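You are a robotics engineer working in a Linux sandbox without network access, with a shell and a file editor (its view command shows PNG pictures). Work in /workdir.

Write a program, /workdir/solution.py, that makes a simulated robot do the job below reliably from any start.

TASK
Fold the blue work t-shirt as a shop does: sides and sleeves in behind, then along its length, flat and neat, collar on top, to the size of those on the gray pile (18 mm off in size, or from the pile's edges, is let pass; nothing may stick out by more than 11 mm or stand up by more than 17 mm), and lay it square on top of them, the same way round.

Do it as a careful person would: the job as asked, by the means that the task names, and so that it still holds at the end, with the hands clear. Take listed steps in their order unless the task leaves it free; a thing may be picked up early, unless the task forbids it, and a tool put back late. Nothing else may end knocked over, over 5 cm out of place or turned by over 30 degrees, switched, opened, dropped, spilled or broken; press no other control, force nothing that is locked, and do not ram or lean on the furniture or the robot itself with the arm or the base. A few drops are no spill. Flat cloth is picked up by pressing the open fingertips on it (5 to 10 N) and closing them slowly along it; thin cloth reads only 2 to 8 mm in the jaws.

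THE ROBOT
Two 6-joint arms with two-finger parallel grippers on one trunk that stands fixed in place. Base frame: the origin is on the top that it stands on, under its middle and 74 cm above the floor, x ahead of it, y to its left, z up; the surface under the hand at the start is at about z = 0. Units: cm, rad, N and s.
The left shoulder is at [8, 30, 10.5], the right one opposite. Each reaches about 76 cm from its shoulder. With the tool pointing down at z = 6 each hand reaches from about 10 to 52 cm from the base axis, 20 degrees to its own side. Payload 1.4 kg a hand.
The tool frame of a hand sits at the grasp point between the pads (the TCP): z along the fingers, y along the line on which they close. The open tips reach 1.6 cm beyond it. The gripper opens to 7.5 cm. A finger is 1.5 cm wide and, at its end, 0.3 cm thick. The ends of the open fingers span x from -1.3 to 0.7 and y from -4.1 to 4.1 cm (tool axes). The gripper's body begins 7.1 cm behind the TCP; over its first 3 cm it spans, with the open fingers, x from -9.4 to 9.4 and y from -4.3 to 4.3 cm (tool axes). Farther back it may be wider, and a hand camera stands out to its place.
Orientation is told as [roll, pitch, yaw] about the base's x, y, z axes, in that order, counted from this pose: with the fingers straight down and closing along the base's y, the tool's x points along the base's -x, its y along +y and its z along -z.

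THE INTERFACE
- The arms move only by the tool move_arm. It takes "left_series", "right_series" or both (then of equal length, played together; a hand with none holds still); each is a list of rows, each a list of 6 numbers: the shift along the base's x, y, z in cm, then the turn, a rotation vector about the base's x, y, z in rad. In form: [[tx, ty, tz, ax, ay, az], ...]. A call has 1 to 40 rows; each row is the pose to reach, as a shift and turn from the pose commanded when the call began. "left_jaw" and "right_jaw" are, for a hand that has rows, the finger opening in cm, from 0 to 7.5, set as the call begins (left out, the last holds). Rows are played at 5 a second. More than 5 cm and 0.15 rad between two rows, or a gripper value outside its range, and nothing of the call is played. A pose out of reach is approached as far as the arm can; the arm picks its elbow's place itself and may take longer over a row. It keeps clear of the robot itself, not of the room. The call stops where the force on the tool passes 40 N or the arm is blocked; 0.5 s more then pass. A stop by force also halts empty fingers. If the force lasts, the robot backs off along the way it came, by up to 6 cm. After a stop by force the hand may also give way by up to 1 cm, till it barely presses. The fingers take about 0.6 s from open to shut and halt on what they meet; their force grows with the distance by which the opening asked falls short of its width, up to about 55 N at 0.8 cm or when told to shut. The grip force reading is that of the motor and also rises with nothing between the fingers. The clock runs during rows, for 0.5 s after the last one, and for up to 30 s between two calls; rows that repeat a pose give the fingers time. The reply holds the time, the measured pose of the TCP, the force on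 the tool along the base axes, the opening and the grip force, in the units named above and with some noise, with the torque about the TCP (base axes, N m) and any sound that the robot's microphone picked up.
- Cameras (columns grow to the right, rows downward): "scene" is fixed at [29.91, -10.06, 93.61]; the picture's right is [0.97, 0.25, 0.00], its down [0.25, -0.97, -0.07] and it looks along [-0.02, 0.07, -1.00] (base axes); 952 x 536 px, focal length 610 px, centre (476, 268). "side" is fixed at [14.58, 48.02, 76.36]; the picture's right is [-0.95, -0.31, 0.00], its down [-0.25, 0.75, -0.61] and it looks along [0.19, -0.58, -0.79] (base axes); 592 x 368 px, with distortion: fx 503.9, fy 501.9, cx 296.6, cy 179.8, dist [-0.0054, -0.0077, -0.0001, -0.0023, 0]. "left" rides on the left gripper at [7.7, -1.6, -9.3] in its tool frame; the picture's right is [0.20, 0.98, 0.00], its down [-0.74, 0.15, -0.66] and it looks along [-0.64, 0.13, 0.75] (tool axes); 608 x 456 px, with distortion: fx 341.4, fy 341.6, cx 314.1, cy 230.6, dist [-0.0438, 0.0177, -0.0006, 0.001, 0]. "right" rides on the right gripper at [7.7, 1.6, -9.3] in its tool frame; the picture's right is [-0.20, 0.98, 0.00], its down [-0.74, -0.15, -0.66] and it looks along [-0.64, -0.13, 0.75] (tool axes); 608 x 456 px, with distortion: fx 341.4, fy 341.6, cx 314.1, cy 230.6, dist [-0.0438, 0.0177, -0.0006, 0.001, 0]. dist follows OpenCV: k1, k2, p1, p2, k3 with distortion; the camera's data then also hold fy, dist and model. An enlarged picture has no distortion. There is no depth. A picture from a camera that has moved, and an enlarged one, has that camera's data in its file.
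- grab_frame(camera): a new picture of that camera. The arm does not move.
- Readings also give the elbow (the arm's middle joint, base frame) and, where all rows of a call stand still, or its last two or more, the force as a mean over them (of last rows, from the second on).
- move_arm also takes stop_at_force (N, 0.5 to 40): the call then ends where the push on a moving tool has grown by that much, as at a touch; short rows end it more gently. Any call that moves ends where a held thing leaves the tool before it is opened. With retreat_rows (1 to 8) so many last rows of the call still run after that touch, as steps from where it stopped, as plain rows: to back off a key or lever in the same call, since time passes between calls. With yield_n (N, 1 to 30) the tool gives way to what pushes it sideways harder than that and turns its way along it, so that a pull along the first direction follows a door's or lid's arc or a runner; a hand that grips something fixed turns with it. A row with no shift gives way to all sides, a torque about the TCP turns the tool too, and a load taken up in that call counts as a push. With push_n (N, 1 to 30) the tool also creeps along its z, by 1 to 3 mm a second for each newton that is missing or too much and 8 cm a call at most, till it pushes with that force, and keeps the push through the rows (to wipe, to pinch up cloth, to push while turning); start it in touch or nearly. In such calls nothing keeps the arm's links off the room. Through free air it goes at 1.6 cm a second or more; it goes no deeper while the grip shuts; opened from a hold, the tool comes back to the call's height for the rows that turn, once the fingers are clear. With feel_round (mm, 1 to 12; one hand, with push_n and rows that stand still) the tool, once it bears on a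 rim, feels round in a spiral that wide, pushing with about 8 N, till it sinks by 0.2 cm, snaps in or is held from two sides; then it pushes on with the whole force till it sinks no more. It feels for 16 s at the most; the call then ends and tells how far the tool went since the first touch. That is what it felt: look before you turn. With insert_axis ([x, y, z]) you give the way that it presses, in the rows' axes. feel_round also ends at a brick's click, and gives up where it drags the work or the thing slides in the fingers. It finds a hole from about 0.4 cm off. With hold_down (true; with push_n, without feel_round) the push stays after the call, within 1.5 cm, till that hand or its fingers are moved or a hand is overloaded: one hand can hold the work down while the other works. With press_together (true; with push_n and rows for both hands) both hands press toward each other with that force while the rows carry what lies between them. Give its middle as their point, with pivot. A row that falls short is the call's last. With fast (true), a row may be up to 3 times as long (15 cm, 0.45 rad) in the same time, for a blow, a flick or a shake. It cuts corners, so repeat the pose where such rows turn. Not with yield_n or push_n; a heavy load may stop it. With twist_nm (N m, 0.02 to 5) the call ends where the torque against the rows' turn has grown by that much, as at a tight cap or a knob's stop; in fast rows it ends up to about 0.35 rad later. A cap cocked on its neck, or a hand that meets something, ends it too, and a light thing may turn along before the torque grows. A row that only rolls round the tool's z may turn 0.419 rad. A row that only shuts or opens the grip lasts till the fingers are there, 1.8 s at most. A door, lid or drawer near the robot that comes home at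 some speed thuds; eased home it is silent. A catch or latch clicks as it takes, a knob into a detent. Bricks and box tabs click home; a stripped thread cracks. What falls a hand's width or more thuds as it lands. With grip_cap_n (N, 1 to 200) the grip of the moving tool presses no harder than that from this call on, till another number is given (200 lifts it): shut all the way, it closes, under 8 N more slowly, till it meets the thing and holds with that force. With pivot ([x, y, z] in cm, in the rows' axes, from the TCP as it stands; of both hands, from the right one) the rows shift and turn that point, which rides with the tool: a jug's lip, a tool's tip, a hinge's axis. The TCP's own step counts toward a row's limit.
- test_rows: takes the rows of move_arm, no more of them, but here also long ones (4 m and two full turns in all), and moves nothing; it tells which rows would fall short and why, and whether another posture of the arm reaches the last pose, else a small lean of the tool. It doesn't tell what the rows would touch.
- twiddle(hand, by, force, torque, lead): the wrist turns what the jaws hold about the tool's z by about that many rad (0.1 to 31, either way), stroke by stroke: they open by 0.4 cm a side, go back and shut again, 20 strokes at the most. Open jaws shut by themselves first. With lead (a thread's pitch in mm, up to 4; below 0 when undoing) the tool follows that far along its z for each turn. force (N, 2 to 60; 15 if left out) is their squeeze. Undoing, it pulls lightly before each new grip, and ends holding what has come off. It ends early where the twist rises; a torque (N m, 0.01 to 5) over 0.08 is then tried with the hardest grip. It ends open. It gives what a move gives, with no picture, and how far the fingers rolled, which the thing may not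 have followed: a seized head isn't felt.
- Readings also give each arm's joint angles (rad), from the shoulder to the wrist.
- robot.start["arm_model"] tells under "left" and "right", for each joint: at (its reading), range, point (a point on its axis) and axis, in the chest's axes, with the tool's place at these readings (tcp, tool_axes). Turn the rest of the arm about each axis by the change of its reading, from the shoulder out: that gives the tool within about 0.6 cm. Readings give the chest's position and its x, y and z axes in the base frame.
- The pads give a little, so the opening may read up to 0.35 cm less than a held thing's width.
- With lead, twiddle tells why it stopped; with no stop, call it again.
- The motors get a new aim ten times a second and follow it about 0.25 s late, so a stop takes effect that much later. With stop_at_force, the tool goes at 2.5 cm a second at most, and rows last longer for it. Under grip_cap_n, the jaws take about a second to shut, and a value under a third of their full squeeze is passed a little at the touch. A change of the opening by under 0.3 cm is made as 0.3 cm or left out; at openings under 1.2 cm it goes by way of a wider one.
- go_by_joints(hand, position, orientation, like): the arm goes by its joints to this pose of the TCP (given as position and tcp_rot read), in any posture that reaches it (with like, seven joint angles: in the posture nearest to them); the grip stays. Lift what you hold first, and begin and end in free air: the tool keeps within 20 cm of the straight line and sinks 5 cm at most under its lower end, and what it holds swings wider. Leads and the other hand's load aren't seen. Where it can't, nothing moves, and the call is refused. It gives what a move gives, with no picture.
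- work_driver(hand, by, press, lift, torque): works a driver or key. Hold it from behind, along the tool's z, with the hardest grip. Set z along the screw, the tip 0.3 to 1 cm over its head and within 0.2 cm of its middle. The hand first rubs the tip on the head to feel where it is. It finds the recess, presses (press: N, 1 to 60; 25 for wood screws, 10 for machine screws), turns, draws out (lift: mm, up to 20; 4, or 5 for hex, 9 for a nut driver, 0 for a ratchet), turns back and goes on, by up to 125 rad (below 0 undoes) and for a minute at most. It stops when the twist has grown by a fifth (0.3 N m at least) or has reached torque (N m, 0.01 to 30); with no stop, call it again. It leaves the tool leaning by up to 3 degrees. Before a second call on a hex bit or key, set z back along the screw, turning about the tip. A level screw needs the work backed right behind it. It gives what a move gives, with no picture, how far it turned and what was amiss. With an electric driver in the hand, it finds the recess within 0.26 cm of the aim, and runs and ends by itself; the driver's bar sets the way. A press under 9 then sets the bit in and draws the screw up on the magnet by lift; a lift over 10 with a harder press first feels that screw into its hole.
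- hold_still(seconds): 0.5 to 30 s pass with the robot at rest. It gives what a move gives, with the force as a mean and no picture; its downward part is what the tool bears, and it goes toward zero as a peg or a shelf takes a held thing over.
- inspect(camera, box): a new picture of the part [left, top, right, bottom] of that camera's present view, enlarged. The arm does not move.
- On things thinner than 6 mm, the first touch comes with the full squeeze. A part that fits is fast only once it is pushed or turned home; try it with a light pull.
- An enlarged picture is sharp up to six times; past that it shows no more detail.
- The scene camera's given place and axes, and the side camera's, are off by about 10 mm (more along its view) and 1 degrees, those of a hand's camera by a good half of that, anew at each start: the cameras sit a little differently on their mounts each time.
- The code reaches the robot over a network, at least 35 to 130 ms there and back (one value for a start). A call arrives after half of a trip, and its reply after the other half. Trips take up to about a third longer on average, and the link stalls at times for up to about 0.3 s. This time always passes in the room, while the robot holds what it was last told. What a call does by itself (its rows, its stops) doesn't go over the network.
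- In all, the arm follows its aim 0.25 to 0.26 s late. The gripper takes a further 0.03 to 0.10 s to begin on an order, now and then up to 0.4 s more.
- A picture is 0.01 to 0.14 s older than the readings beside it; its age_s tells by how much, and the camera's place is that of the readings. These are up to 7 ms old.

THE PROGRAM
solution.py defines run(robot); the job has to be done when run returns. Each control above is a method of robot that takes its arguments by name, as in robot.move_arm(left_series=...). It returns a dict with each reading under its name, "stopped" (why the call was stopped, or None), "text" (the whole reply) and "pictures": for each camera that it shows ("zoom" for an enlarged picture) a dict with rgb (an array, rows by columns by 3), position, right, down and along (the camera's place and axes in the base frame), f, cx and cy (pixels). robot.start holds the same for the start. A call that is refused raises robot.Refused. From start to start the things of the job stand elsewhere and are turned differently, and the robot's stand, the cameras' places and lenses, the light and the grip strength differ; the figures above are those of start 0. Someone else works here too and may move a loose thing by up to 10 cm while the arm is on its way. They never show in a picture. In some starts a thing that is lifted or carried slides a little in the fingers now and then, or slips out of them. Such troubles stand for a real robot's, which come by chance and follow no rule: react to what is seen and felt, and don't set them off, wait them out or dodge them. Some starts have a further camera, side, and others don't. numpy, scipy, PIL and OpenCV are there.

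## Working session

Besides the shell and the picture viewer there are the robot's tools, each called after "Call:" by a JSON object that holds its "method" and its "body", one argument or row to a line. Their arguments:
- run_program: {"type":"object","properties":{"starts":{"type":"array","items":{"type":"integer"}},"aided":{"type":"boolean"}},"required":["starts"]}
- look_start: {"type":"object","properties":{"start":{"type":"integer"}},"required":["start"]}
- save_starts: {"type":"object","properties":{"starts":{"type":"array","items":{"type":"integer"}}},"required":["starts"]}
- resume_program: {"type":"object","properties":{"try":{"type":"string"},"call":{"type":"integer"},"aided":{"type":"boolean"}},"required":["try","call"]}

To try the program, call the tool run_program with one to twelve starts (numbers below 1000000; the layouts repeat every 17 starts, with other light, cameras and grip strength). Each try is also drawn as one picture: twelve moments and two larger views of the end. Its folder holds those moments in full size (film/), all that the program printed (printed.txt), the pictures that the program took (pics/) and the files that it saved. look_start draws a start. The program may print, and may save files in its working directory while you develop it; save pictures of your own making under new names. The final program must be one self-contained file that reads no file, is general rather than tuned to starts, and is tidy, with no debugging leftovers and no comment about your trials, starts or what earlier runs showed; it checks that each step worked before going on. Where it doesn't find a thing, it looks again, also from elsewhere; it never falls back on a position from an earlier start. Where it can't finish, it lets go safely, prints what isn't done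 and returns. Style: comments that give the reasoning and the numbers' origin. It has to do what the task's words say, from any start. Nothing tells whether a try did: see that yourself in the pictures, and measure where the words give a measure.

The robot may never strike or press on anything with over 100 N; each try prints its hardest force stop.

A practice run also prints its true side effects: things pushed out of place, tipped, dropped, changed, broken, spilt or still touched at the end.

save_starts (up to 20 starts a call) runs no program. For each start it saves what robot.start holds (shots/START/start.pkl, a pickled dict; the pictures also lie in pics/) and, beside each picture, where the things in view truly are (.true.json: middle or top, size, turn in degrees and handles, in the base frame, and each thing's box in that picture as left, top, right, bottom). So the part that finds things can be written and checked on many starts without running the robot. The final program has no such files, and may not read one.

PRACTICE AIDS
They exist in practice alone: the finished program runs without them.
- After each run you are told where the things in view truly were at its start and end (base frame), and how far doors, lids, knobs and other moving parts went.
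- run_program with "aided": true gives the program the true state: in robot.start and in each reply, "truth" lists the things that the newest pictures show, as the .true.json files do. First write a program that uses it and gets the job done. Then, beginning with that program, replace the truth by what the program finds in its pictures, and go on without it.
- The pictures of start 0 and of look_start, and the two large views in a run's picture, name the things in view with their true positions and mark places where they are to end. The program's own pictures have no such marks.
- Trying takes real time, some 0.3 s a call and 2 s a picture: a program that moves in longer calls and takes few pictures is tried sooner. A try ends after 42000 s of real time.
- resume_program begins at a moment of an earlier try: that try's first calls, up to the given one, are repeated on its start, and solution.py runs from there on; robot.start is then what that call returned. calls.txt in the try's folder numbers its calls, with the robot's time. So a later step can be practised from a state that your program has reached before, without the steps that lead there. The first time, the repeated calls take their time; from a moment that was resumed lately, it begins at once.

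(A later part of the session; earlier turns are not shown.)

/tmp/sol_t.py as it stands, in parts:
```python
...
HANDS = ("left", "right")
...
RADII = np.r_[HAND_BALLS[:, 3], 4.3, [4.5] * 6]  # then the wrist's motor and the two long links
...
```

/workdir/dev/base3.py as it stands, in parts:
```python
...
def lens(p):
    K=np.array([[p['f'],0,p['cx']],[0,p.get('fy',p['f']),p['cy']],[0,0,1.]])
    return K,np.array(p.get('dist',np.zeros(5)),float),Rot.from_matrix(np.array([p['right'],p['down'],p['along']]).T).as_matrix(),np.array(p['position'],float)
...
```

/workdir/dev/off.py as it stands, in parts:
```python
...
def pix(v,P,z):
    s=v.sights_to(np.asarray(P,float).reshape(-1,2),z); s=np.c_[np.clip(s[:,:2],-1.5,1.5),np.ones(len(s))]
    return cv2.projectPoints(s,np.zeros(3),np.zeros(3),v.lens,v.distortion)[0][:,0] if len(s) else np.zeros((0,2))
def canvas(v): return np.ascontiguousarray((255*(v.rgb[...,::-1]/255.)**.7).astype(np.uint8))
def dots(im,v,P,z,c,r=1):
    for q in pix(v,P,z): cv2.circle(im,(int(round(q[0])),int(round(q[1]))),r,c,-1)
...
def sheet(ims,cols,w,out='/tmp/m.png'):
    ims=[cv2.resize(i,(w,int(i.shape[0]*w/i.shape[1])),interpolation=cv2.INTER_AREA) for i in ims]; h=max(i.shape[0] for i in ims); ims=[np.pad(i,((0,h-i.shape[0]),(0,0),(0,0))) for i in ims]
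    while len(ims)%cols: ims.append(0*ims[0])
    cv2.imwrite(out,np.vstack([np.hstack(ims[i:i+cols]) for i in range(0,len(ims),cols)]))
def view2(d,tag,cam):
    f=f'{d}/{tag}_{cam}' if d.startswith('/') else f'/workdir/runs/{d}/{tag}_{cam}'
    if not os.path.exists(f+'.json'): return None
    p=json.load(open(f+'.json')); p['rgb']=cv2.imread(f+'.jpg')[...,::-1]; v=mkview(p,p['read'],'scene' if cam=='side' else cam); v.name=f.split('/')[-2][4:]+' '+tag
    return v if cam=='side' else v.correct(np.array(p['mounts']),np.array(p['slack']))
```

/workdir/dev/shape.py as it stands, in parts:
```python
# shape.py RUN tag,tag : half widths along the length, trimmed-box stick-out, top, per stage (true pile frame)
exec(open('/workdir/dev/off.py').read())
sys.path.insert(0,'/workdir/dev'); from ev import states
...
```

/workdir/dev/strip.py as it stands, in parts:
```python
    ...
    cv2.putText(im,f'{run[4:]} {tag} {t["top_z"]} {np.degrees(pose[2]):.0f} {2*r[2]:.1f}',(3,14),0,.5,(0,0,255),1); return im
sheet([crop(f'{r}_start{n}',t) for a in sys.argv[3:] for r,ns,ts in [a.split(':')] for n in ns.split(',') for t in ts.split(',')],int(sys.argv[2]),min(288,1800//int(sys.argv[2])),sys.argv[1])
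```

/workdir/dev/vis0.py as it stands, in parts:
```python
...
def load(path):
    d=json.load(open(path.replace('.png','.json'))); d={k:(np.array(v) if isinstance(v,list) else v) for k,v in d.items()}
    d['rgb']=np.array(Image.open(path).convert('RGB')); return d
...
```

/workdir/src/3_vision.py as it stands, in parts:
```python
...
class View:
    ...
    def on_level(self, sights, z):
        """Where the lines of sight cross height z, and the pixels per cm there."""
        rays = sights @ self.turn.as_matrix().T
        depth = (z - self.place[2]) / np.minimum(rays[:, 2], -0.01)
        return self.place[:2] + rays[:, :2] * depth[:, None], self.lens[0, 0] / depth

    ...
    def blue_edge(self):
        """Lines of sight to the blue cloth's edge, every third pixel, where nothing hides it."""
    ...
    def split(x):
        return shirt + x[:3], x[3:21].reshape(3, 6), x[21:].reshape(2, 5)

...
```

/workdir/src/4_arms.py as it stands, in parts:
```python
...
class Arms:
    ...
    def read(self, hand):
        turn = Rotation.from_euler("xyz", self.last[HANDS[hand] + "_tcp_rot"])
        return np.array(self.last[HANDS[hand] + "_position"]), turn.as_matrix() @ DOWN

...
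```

View /tmp/m.png

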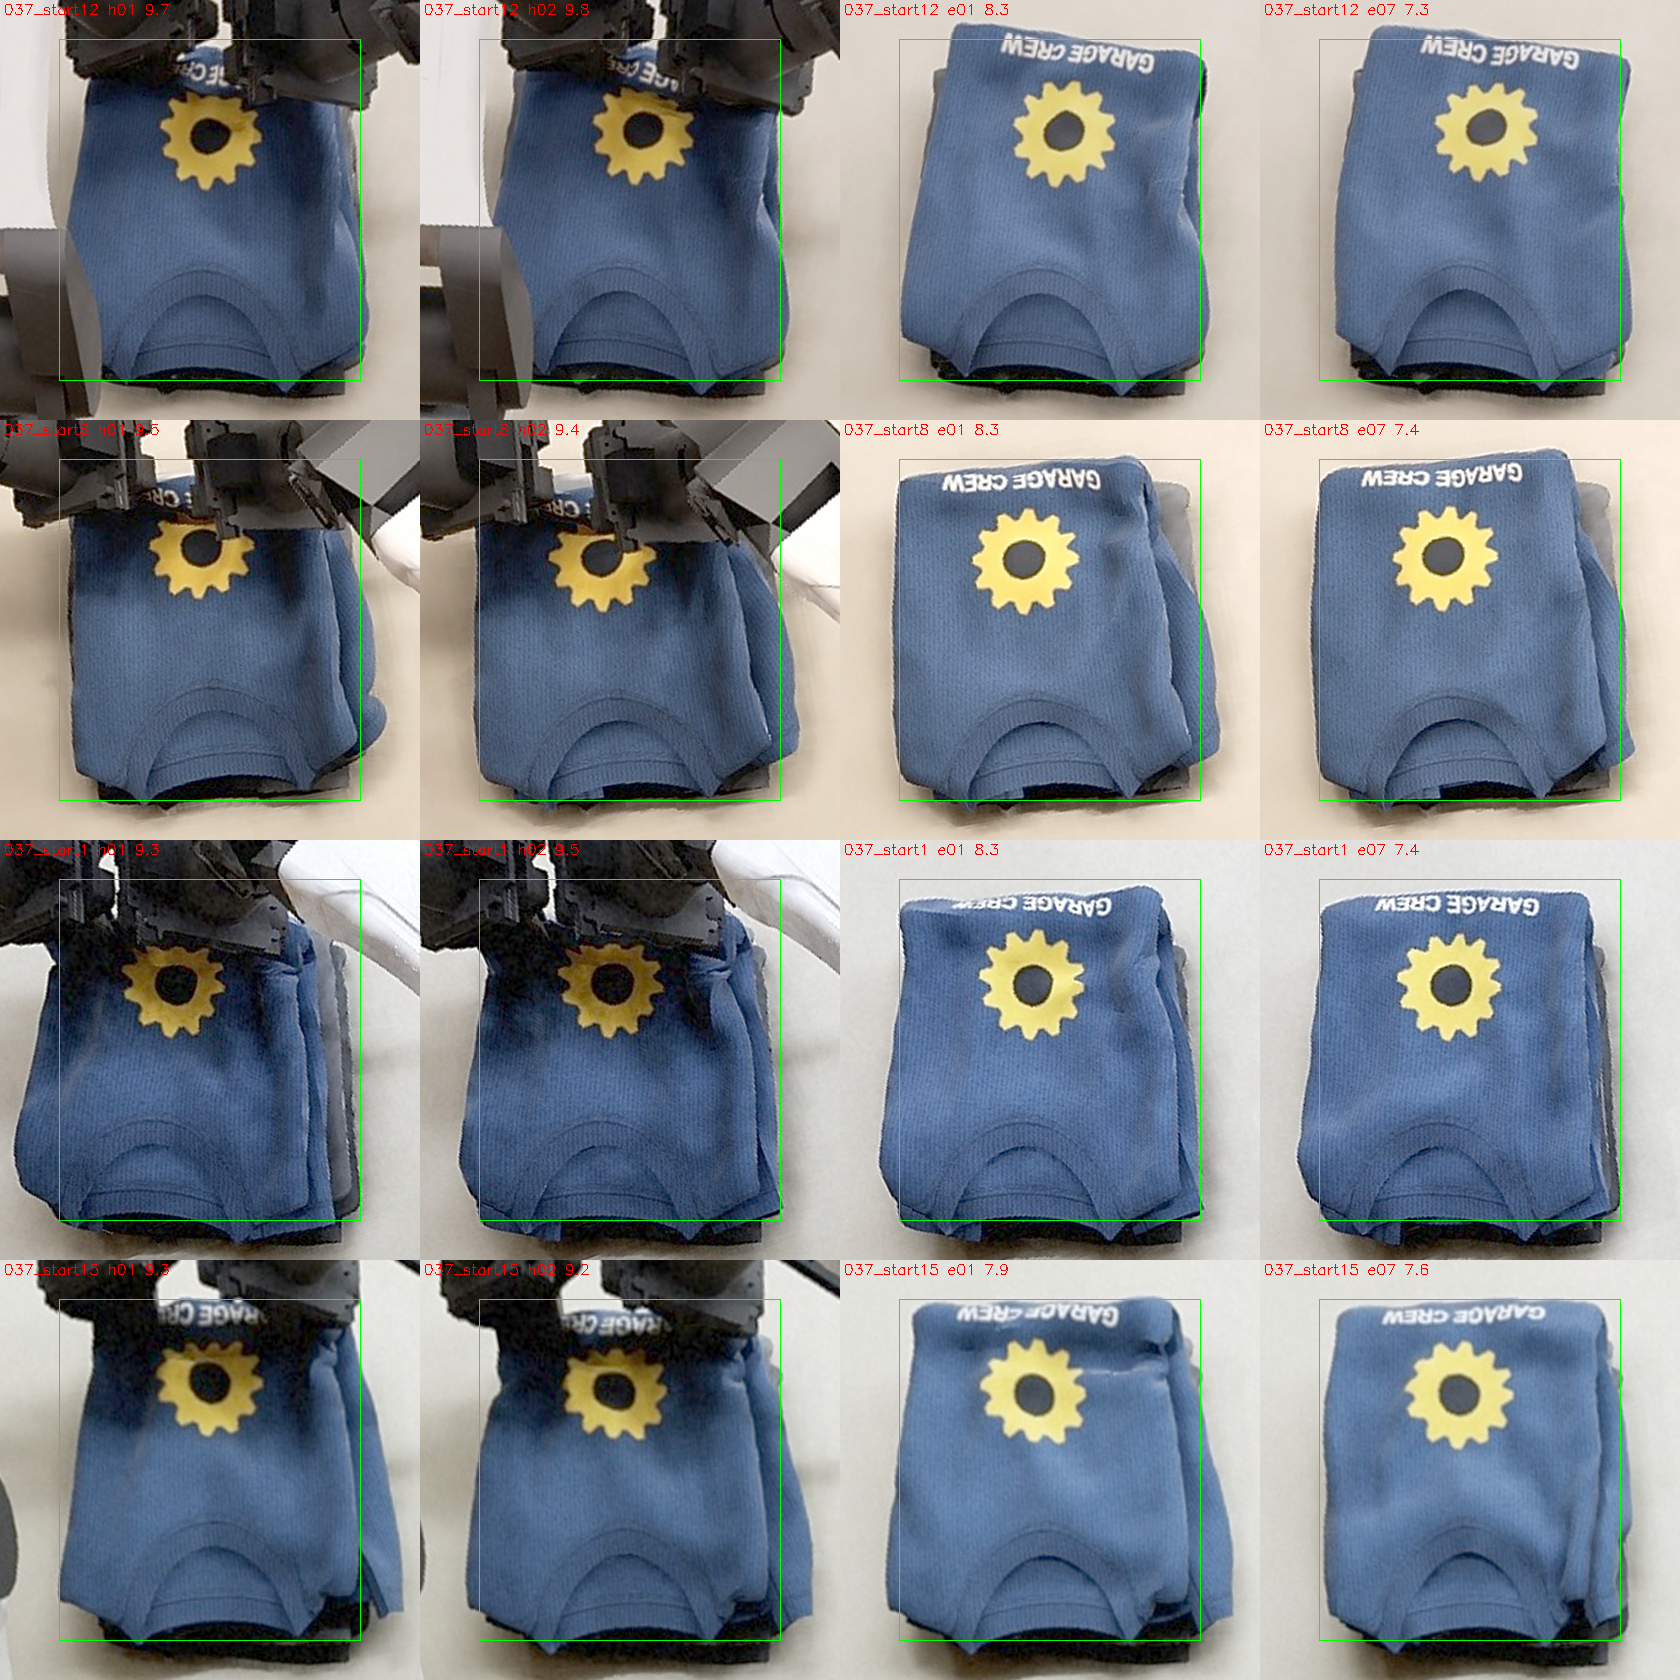

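```bash
cd /workdir; cat src/2_arm.py | sed -n 1,161p; sed -n 1,110p src/3_vision.py
```

```text
# ---------------------------------------------------------------- the arms
# A hand's state is (x, y, z, yaw, tilt, lean).  x, y, z is the point between the fingertips.
# A pinch raises a ridge of cloth in the direction yaw; the hand's camera is on the other side.
# tilt points the fingers to the left of the ridge, lean points them along it.

TIP = 1.7                                     # shut fingertips beyond the TCP
DOWN = np.diag([-1.0, 1.0, -1.0])             # the tool's axes at roll = pitch = yaw = 0
# Lengths and ranges are those of robot.start["arm_model"].
FEET = np.array([[6.0, 30.0], [6.0, -30.0]])  # the upright first axes
SHOULDER = np.array([2.0, 10.5])              # outward from that axis, and up
UPPER_ARM, FOREARM, FOREARM_CRANK, WRIST_LINK = 26.4, 25.22, 0.2403, 7.4
WRIST = np.array([-4.4, 0.0, -16.5])          # where the last two axes meet, in the tool's axes
# Balls (x, y, z, radius) that cover the right gripper, in its tool's axes; the left is mirrored.
HAND_BALLS = np.array([
    [-4.4, 0, -16.5, 4.2], [-4.4, 0, -12, 3.6], [-5.5, 0, -8.2, 4], [-2, 0, -8.2, 4],  # body
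    [8.6, 1.7, -10.4, 2.2], [3.5, 1, -11, 1.5],                                        # camera
    [-7.3, 3.2, -6.7, 2.3], [-7.3, -3.2, -6.7, 2.3], [-3.6, 3, -4.2, 2.2], [-3.6, -3, -4.2, 2.2],
    [-0.7, 2.5, -1, 1.8], [-0.7, -2.5, -1, 1.8]])                                      # fingers
RADII = np.r_[HAND_BALLS[:, 3], 4.3, [4.5] * 6]  # then the wrist's motor and the two long links
CAMERA_BALL, WRIST_BALLS = 4, [0, 1, 2, 12]
ELBOW_X = -5.5      # keeps the elbow within the table's back edge, where there is a wall


def tool_axes(state):
    """The tool's x, y and z as columns."""
    (cy, ct, cl), (sy, st, sl) = (np.moveaxis(f(state[..., 3:]), -1, 0) for f in (np.cos, np.sin))
    ridge = np.stack([cy, sy, 0 * cy], -1)
    closing = np.stack([-sy * ct, cy * ct, st], -1)
    down = np.stack([-sy * st, cy * st, -ct], -1)
    cl, sl = cl[..., None], sl[..., None]
    return np.stack([down * sl - ridge * cl, closing, down * cl + ridge * sl], -1)


def slack_turn(hand, tip, frame, slack):
    """Rotation vector from the read to the true hand, about the fingertips.

    slack holds the play of the three wrist joints, whose axes go round with the arm, and then the
    shift in x and y from the read to the true fingertips.
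    """
    out = unit(heading(tip[..., :2] - FEET[hand]))
    side = np.stack([-out[..., 1], out[..., 0], 0 * out[..., 0]], -1)
    fingers = frame[..., 2]
    return slack[0] * np.cross(fingers, side) + slack[1] * side + slack[2] * fingers


def command(hand, state, slack):
    """TCP and axes to ask for, so that the hand truly takes the state."""
    frame = tool_axes(state)
    turn = -slack_turn(hand, state[..., :3], frame, slack)
    frame = Rotation.from_rotvec(turn.reshape(-1, 3)).as_matrix().reshape(frame.shape) @ frame
    return state[..., :3] - np.r_[slack[3:], 0] - TIP * frame[..., 2], frame


def arm_shape(hand, state, slack):
    """Margins to the joints' ends (rad, or dm of reach), the balls, and points up the upper arm."""
    tcp, frame = command(hand, state, slack)
    wrist = tcp + frame @ WRIST
    away = wrist[..., :2] - FEET[hand]
    out, across = unit(heading(away)), unit(heading(away) + np.pi / 2)
    outward, sideways = ((d[..., None] * frame[..., :2, :]).sum(-2) for d in (out, across))
    pitch = np.arctan2(outward[..., 2], -frame[..., 2, 2])
    roll = np.arctan2(sideways[..., 0], sideways[..., 1])

    # Shoulder, elbow and wrist bend in one upright plane: (outward, up) from the shoulder.
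    hub = np.stack([np.linalg.norm(away, axis=-1), wrist[..., 2]], -1) - SHOULDER
    bend = hub + WRIST_LINK * unit(np.pi / 2 + pitch)
    spare = UPPER_ARM + FOREARM - np.linalg.norm(bend, axis=-1)
    span = UPPER_ARM + FOREARM - np.maximum(spare, 1e-6)

    def corner(a, b, opposite):
        return np.arccos(np.clip((a * a + b * b - opposite ** 2) / (2 * a * b), -1, 1))

    def in_room(points):
        points = np.stack(points, -2) + SHOULDER
        return np.concatenate([FEET[hand] + points[..., :1] * out[..., None, :], points[..., 1:]], -1)

    upper = heading(bend) + corner(UPPER_ARM, span, FOREARM)
    fore = upper - np.pi + corner(UPPER_ARM, FOREARM, span) - FOREARM_CRANK
    elbow = UPPER_ARM * unit(upper)
    crank = elbow + FOREARM * np.sin(FOREARM_CRANK) * unit(fore + np.pi / 2)
    gripper = HAND_BALLS[:, :3] * [1, 2 * hand - 1, 1] - [0, 0, TIP]
    balls = np.concatenate([
        state[..., None, :3] + gripper @ np.swapaxes(tool_axes(state), -1, -2),
        in_room([hub + 7.3 * unit(pitch), 0.7 * elbow, elbow]
                + [crank + k * (bend - crank) for k in (0.25, 0.5, 0.75, 1)])], -2)
    joints = [spare / 10, 1.535 - abs(np.pi / 2 - pitch + fore), 2.055 - abs(roll),
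              (in_room([elbow, crank])[..., 0].min(-1) - ELBOW_X) / 20]
    return joints, balls, in_room([0 * elbow - [2, 6]] + [k * elbow for k in np.linspace(0, 1, 7)])


def distances(a, b):
    squares = (a * a).sum(-1)[..., None] + (b * b).sum(-1)[..., None, :] - 2 * a @ np.swapaxes(b, -1, -2)
    return np.sqrt(np.maximum(squares, 0))


def margins(states, slack):
    """How far states (..., both hands, 6) are from each limit; 0.05 is about 3 degrees or 1 cm.

    The robot ends a call where it comes too near itself.  test_rows shows that it wants about
    7.5 cm between a hand and its own upper arm, 8 cm to the post at the origin, and 15 cm from a
    wrist to the other upper arm.  It doesn't allow for the hands' cameras; the balls do.
    """
    shapes = [arm_shape(hand, states[..., hand, :], slack[hand]) for hand in (LEFT, RIGHT)]
    found, count = [], len(HAND_BALLS)
    for hand, (joints, balls, upper_arm) in enumerate(shapes):
        under = np.minimum(states[..., hand, 2], 6)
        found += joints + [
            ((distances(balls[..., :count, :], upper_arm).min(-1) - RADII[:count]).min(-1) - 7.5) / 20,
            ((np.linalg.norm(balls[..., :2], axis=-1) - RADII).min(-1) - 8) / 20,
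            (distances(balls[..., WRIST_BALLS, :], shapes[1 - hand][2]).min((-1, -2)) - 15) / 40,
            (balls[..., CAMERA_BALL, 2] - under - 2.5) / 10]
    between = distances(shapes[LEFT][1], shapes[RIGHT][1]) - RADII - RADII[:, None]
    return np.stack(found + [between.min((-1, -2)) / 20], -1)


def settle(rows, stiffness, slack):
    """Change yaw, tilt and lean of the rows (n, both hands, 6) as little as keeps all margins.

    stiffness is the cost of changing each angle.  Changes are also kept smooth from row to row.
    """
    rows = np.array(rows, float)
    count = len(rows)
    stiffness = np.broadcast_to(stiffness, (count, 2, 3)).ravel()
    steps = np.diff(np.eye(count), axis=0)
    cost = np.kron(steps.T @ steps, np.diag([10.0, 3.0, 20.0] * 2)) + np.diag(stiffness)
    probes = np.zeros((7, 1, 2, 6))
    probes[1:, ..., 3:] = 0.005 * np.eye(6).reshape(6, 1, 2, 3)

    def changed(change):
        return rows + np.concatenate([np.zeros((count, 2, 3)), change.reshape(count, 2, 3)], -1)

    def lack(states, weight):
        return weight * 0.015 * np.logaddexp(0, (0.05 - margins(states, slack)) / 0.015)

    # Gauss-Newton steps, each cut to its best length, with the margins made ever more binding.
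    change = np.zeros(6 * count)
    for weight in np.minimum(np.geomspace(1, 100, 16), 15):
        near = lack(changed(change) + probes, weight)
        slope = np.moveaxis((near[1:] - near[0]) / 0.005, 0, -1)
        gradient = np.einsum("nki,nk->ni", slope, near[0]).ravel() + cost @ change
        step = np.linalg.solve(cost + block_diag(*(np.swapaxes(slope, 1, 2) @ slope + 0.1 * np.eye(6))), gradient)
        tries = change - np.outer([0, 0.1, 0.25, 0.5, 1, 1.5], step)
        lacks = lack(np.array([changed(t) for t in tries]), weight)
        change = tries[np.argmin((lacks ** 2).sum((1, 2)) + ((tries @ cost) * tries).sum(1))]
    return changed(change)


def paced(way, step, turn=0.085):
    """Rows through the way's states, about step cm or turn rad apart, eased at both ends."""
    way = np.asarray(way, float)
    legs = np.diff(way, axis=0)
    lengths = np.maximum(np.linalg.norm(legs[..., :3], axis=-1) / step,
                         np.linalg.norm(legs[..., 3:], axis=-1) / turn).max(1)
    marks = np.r_[0, np.cumsum(lengths + 1e-6)]
    shares = np.ones(int(np.ceil(marks[-1])) + (marks[-1] > 1))
    shares[[0, -1]] = 0.5
    at = np.r_[0, np.cumsum(shares)] / shares.sum() * marks[-1]
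    columns = [np.interp(at, marks, column) for column in way.reshape(len(way), -1).T]
    return np.stack(columns, 1).reshape(-1, 2, 6)


# ---------------------------------------------------------------- the things
# Outlines are measured from pictures, in cm.  A shirt's heading runs from its collar to its hem,
# which on a folded one is from the collar to the fold.

# The spread shirt, from the back of its neck: collar point, shoulder, sleeve, armpit, hem.
HALF_SHIRT = np.array([[0, 0], [-0.15, 2.2], [-0.6, 4.3], [-1.65, 5.8], [-0.5, 6.85], [1.45, 12.1],
                       [3.45, 17.2], [9.55, 27.45], [10.55, 28.15], [20.25, 22.1], [18.65, 18.23],
                       [48.15, 18.23]])
SHIRT = np.vstack([HALF_SHIRT * [1, -1], HALF_SHIRT[:0:-1]])
SHIRT_Z = 0.3

# A gray folded shirt, from its middle; it fills 24.4 by 21.5 cm.
FOLDED = np.array([[10.9, -9.1], [11.6, -3.7], [11.8, 2.3], [11.3, 9.4], [9.3, 9.5], [5.3, 10.2],
                   [-8.2, 10.3], [-9.8, 9.3], [-10.5, 5.7], [-11.8, 4.3], [-11, 0], [-11.6, -2.7],
                   [-11.6, -9.3], [-9.2, -9.3], [-8.3, -10.6], [2.7, -9.9], [8.7, -9.2]])
HALF_SIZE = np.array([12.2, 10.75])
PILE_GEAR = np.array([5.7, -0.7])              # the yellow print on the upper shirt
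LOWER_SHIRT = np.array([-0.6, -0.4, rad(-3)])  # the lower shirt's pose in the upper one's axes
PILE_Z = 4.1


# ---------------------------------------------------------------- pictures

class View:
    """A picture, its camera, and what the robot itself hides in it."""

    def __init__(self, picture, balls, hand=None, tip=None, tool=None, opening=0.0):
        smooth = cv2.GaussianBlur(picture["rgb"].astype(np.float32), (0, 0), 1.0)
        red, green, blue = np.moveaxis(smooth, -1, 0)
        total = red + green + blue + 30    # shares ignore the exposure; 30 drowns the dark noise
        self.red, self.light, self.white = red, total, np.minimum(red, blue)
        self.blueness = (blue - red) / total    # 0.2 to 0.3 on the shirt, up to 0.13 on the post
        self.blue = self.blueness > 0.1
        self.yellow = (green - blue) / total > 0.17
        self.lens = np.array([[picture["f"], 0, picture["cx"]],
                              [0, picture.get("fy", picture["f"]), picture["cy"]], [0, 0, 1.0]])
        self.distortion = np.array(picture.get("dist", np.zeros(5)), float)
        self.place = np.array(picture["position"], float)
        self.turn = Rotation.from_matrix(np.array([picture[k] for k in ("right", "down", "along")]).T)
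        self.told = self.place, self.turn, tip, tool
        self.balls, self.hand, self.tip, self.tool, self.opening = balls, hand, tip, tool, opening

    def correct(self, mounts, slack):
        """Apply the mount's error (shift and turn; on a hand, in the tool's axes) and the wrist's."""
        place, turn, tip, tool = self.told
        frame, mount = (np.eye(3), mounts[2]) if self.hand is None else (tool, mounts[self.hand])
        self.place, self.turn = place + frame @ mount[:3], Rotation.from_rotvec(frame @ mount[3:]) * turn
        if self.hand is not None:
            wrist = Rotation.from_rotvec(slack_turn(self.hand, tip, tool, slack[self.hand]))
            self.tip, self.tool = tip + np.r_[slack[self.hand, 3:], 0], wrist.as_matrix() @ tool
            self.place, self.turn = self.tip + wrist.apply(self.place - tip), wrist * self.turn
        return self

    def sights(self, pixels):
        """Lines of sight through the pixels, in the camera's axes."""
        if len(pixels) == 0:
            return np.zeros((0, 3))
        flat = cv2.undistortPoints(np.asarray(pixels, float)[:, None], self.lens, self.distortion)
        return np.c_[flat[:, 0], np.ones(len(pixels))]

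    def on_level(self, sights, z):
        """Where the lines of sight cross height z, and the pixels per cm there."""
        rays = sights @ self.turn.as_matrix().T
        depth = (z - self.place[2]) / np.minimum(rays[:, 2], -0.01)
        return self.place[:2] + rays[:, :2] * depth[:, None], self.lens[0, 0] / depth

    def sights_to(self, points, z):
        seen = (np.c_[points, np.broadcast_to(z, len(points))] - self.place) @ self.turn.as_matrix()
        return seen / np.maximum(seen[:, 2:], 1e-3)

    def sample(self, image, points, z):
        """The image's values at base points (..., 2) at height z; NaN outside the picture."""
        sights = self.sights_to(points.reshape(-1, 2), z)
        sights = np.c_[np.clip(sights[:, :2], -1.5, 1.5), np.ones(len(sights))]
        pixels = cv2.projectPoints(sights, np.zeros(3), np.zeros(3), self.lens, self.distortion)[0]
        values = map_coordinates(image.astype(np.float32), pixels[:, 0, ::-1].T, order=1, cval=np.nan)
        return values.reshape(points.shape[:-1])

    def clear(self, sights, room=2):
        """Which lines of sight pass the robot by, with so many cm of room."""
        rays = sights @ self.turn.as_matrix().T
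        rays /= np.linalg.norm(rays, axis=1, keepdims=True)
        free = rays[:, 2] < -0.3
        for hand, balls in enumerate(self.balls):
            if hand == self.hand:
                # Its own fingers make a wedge in the tool's plane x = 0.7.
                eye, way = (self.place - self.tip) @ self.tool, rays @ self.tool
                hit = eye + way * ((0.7 - eye[0]) / np.minimum(way[:, :1], -1e-6))
                free &= (hit[:, 2] > 0.5) | (abs(abs(hit[:, 1]) - self.opening / 2) > 0.5 - hit[:, 2] / 3)
            else:
                miss = np.linalg.norm(np.cross(rays[:, None], balls - self.place), axis=-1)
                free &= (miss > RADII + room).all(1)
        return free

    def blue_edge(self):
        """Lines of sight to the blue cloth's edge, every third pixel, where nothing hides it."""
        mask = cv2.morphologyEx(self.blue.astype(np.uint8), cv2.MORPH_OPEN, np.ones((3, 3)))
        mask = cv2.morphologyEx(mask, cv2.MORPH_CLOSE, np.ones((7, 7)))
        contours = cv2.findContours(mask, cv2.RETR_EXTERNAL, cv2.CHAIN_APPROX_NONE)[0]
        found, steps = [np.zeros((0, 3))], np.arange(-5, 7.1, 0.5)
        for contour in contours:
            points = contour[:, 0].astype(float)
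            normals = unit(heading(np.roll(points, -4, 0) - np.roll(points, 4, 0)) + np.pi / 2)[::3]
            points = points[::3]

            def across(image, offsets):
                at = points[:, None] + normals[:, None] * offsets[:, None]
                return map_coordinates(image.astype(np.float32), [at[..., 1], at[..., 0]], order=1, cval=-1)

            if cv2.contourArea(contour) < 400 or np.percentile(across(self.blueness, steps[:1]), 70) < 0.16:
```

```bash
cd /workdir; sed -n 110,140p src/3_vision.py; cat > dev/elbow.py <<'EOF'
# elbow.py RUN:n,n:tag - the arm's balls drawn on the scene picture
exec(open('/workdir/dev/off.py').read())
ims=[]
for a in sys.argv[1:]:
  r,ns,ts=a.split(':')
  for n in ns.split(','):
    for t in ts.split(','):
        v=view2(f'{r}_start{n}',t,'scene'); im=canvas(v)
        p=json.load(open(f'/workdir/runs/{r}_start{n}/{t}_scene.json'))['read']
        for balls in v.balls:
            for b,R in zip(balls,RADII):
                q=pix(v,b[None,:2],b[2])[0]; d=((b-v.place)@v.turn.as_matrix())[2]
                cv2.circle(im,(int(q[0]),int(q[1])),int(v.lens[0,0]*R/d),(0,200,0),1)
        for h in HANDS:
            if h+'_elbow' in p:
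                e=np.array(p[h+'_elbow']); q=pix(v,e[None,:2],e[2])[0]; cv2.circle(im,(int(q[0]),int(q[1])),4,(0,0,255),-1); print(n,h,e,v.balls[HANDS.index(h)][14])
        s=v.blue_edge(); dots(im,v,v.on_level(s,5)[0],5,(0,255,255))
        cv2.putText(im,f'{n} {t}',(300,14),0,.5,(0,0,255),1); ims.append(im[0:420,280:880])
sheet(ims,3,600)
EOF
timeout 200 python3 dev/elbow.py 037:12,8,1,15,6,13:h01
```

```text
            if cv2.contourArea(contour) < 400 or np.percentile(across(self.blueness, steps[:1]), 70) < 0.16:
                continue
            # Colour is blurred more than brightness, so against the table the step in red is used.
            # A step more than 2.5 px out is the rim of a shadow.
            red = across(self.red, steps)
            shift = steps[np.diff(red).argmax(1)] + 0.25
            on_table = (red[:, -1] > 1.8 * red[:, 0] + 15) & (shift < 2.5)
            printed = (across(self.blue | self.yellow, np.arange(6, 20, 2)) > 0.5).sum(1) > 1
            sights = self.sights(points + normals * (shift * on_table)[:, None])
            unhidden = np.where(on_table, self.clear(sights, 0), self.clear(sights))
            found.append(sights[(red.min(1) >= 0) & ~printed & unhidden])
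        return np.vstack(found)

    def fingertips(self):
        """Line of sight to the hand's own shut fingertips, if they show against the cloth."""
        rows, columns = np.mgrid[-10:26, -20:21]
        wedge = (rows > 0) & (abs(columns) < 4.5 + 0.33 * rows)
        left, top = np.int32(self.lens[:2, 2] - [65, 95])    # they are some 45 px above the centre
        window = ~(self.blue | self.yellow)[top:top + 130, left:left + 130]
        fit = cv2.matchTemplate(window.astype(np.float32), wedge.astype(np.float32), cv2.TM_SQDIFF)
        misfit, _, (column, row), _ = cv2.minMaxLoc(fit)
        return self.sights([[left + column + 20, top + row + 10]] if misfit < 0.12 * wedge.size else [])

    def gears(self, z):
        """Middles of the yellow prints, taken to lie at height z, each with whether it is on blue."""
        mask = cv2.morphologyEx(self.yellow.astype(np.uint8), cv2.MORPH_OPEN, np.ones((3, 3)))
        for contour in cv2.findContours(mask, cv2.RETR_EXTERNAL, cv2.CHAIN_APPROX_NONE)[0]:
            rim = self.on_level(self.sights(contour[:, 0]), z)[0]
            middle, radius = cv2.minEnclosingCircle(rim.astype(np.float32))
            if 2.5 < radius < 5.5 and in_work_area(rim).all():    # the print is 7.8 cm across
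                around = self.sample(self.blue, middle + 5 * unit(np.arange(0, 6.3, 0.3)), z)
12 left [27.  26.7 28.6] [26.93 26.68 28.63]
12 right [ 25.2 -15.1  24.6] [ 25.25 -15.02  24.48]
8 left [22.9  28.11 32.2 ] [22.97 28.02 32.16]
8 right [ 24.89 -14.59  24.59] [ 24.94 -14.56  24.41]
1 left [26.51 27.69 29.19] [26.45 27.65 29.25]
1 right [ 24.49 -14.51  24.8 ] [ 24.63 -14.38  24.61]
15 left [25.5  27.39 30.09] [25.48 27.38 30.13]
15 right [ 25.28 -15.01  24.41] [ 25.31 -14.96  24.35]
6 left [20.1  28.   33.92] [20.09 27.99 33.89]
6 right [ 24.5  -14.98  25.41] [ 24.52 -14.92  25.27]
13 left [25.19 28.4  30.39] [25.28 28.34 30.4 ]
13 right [ 25.11 -14.79  24.5 ] [ 25.11 -14.77  24.41]
```

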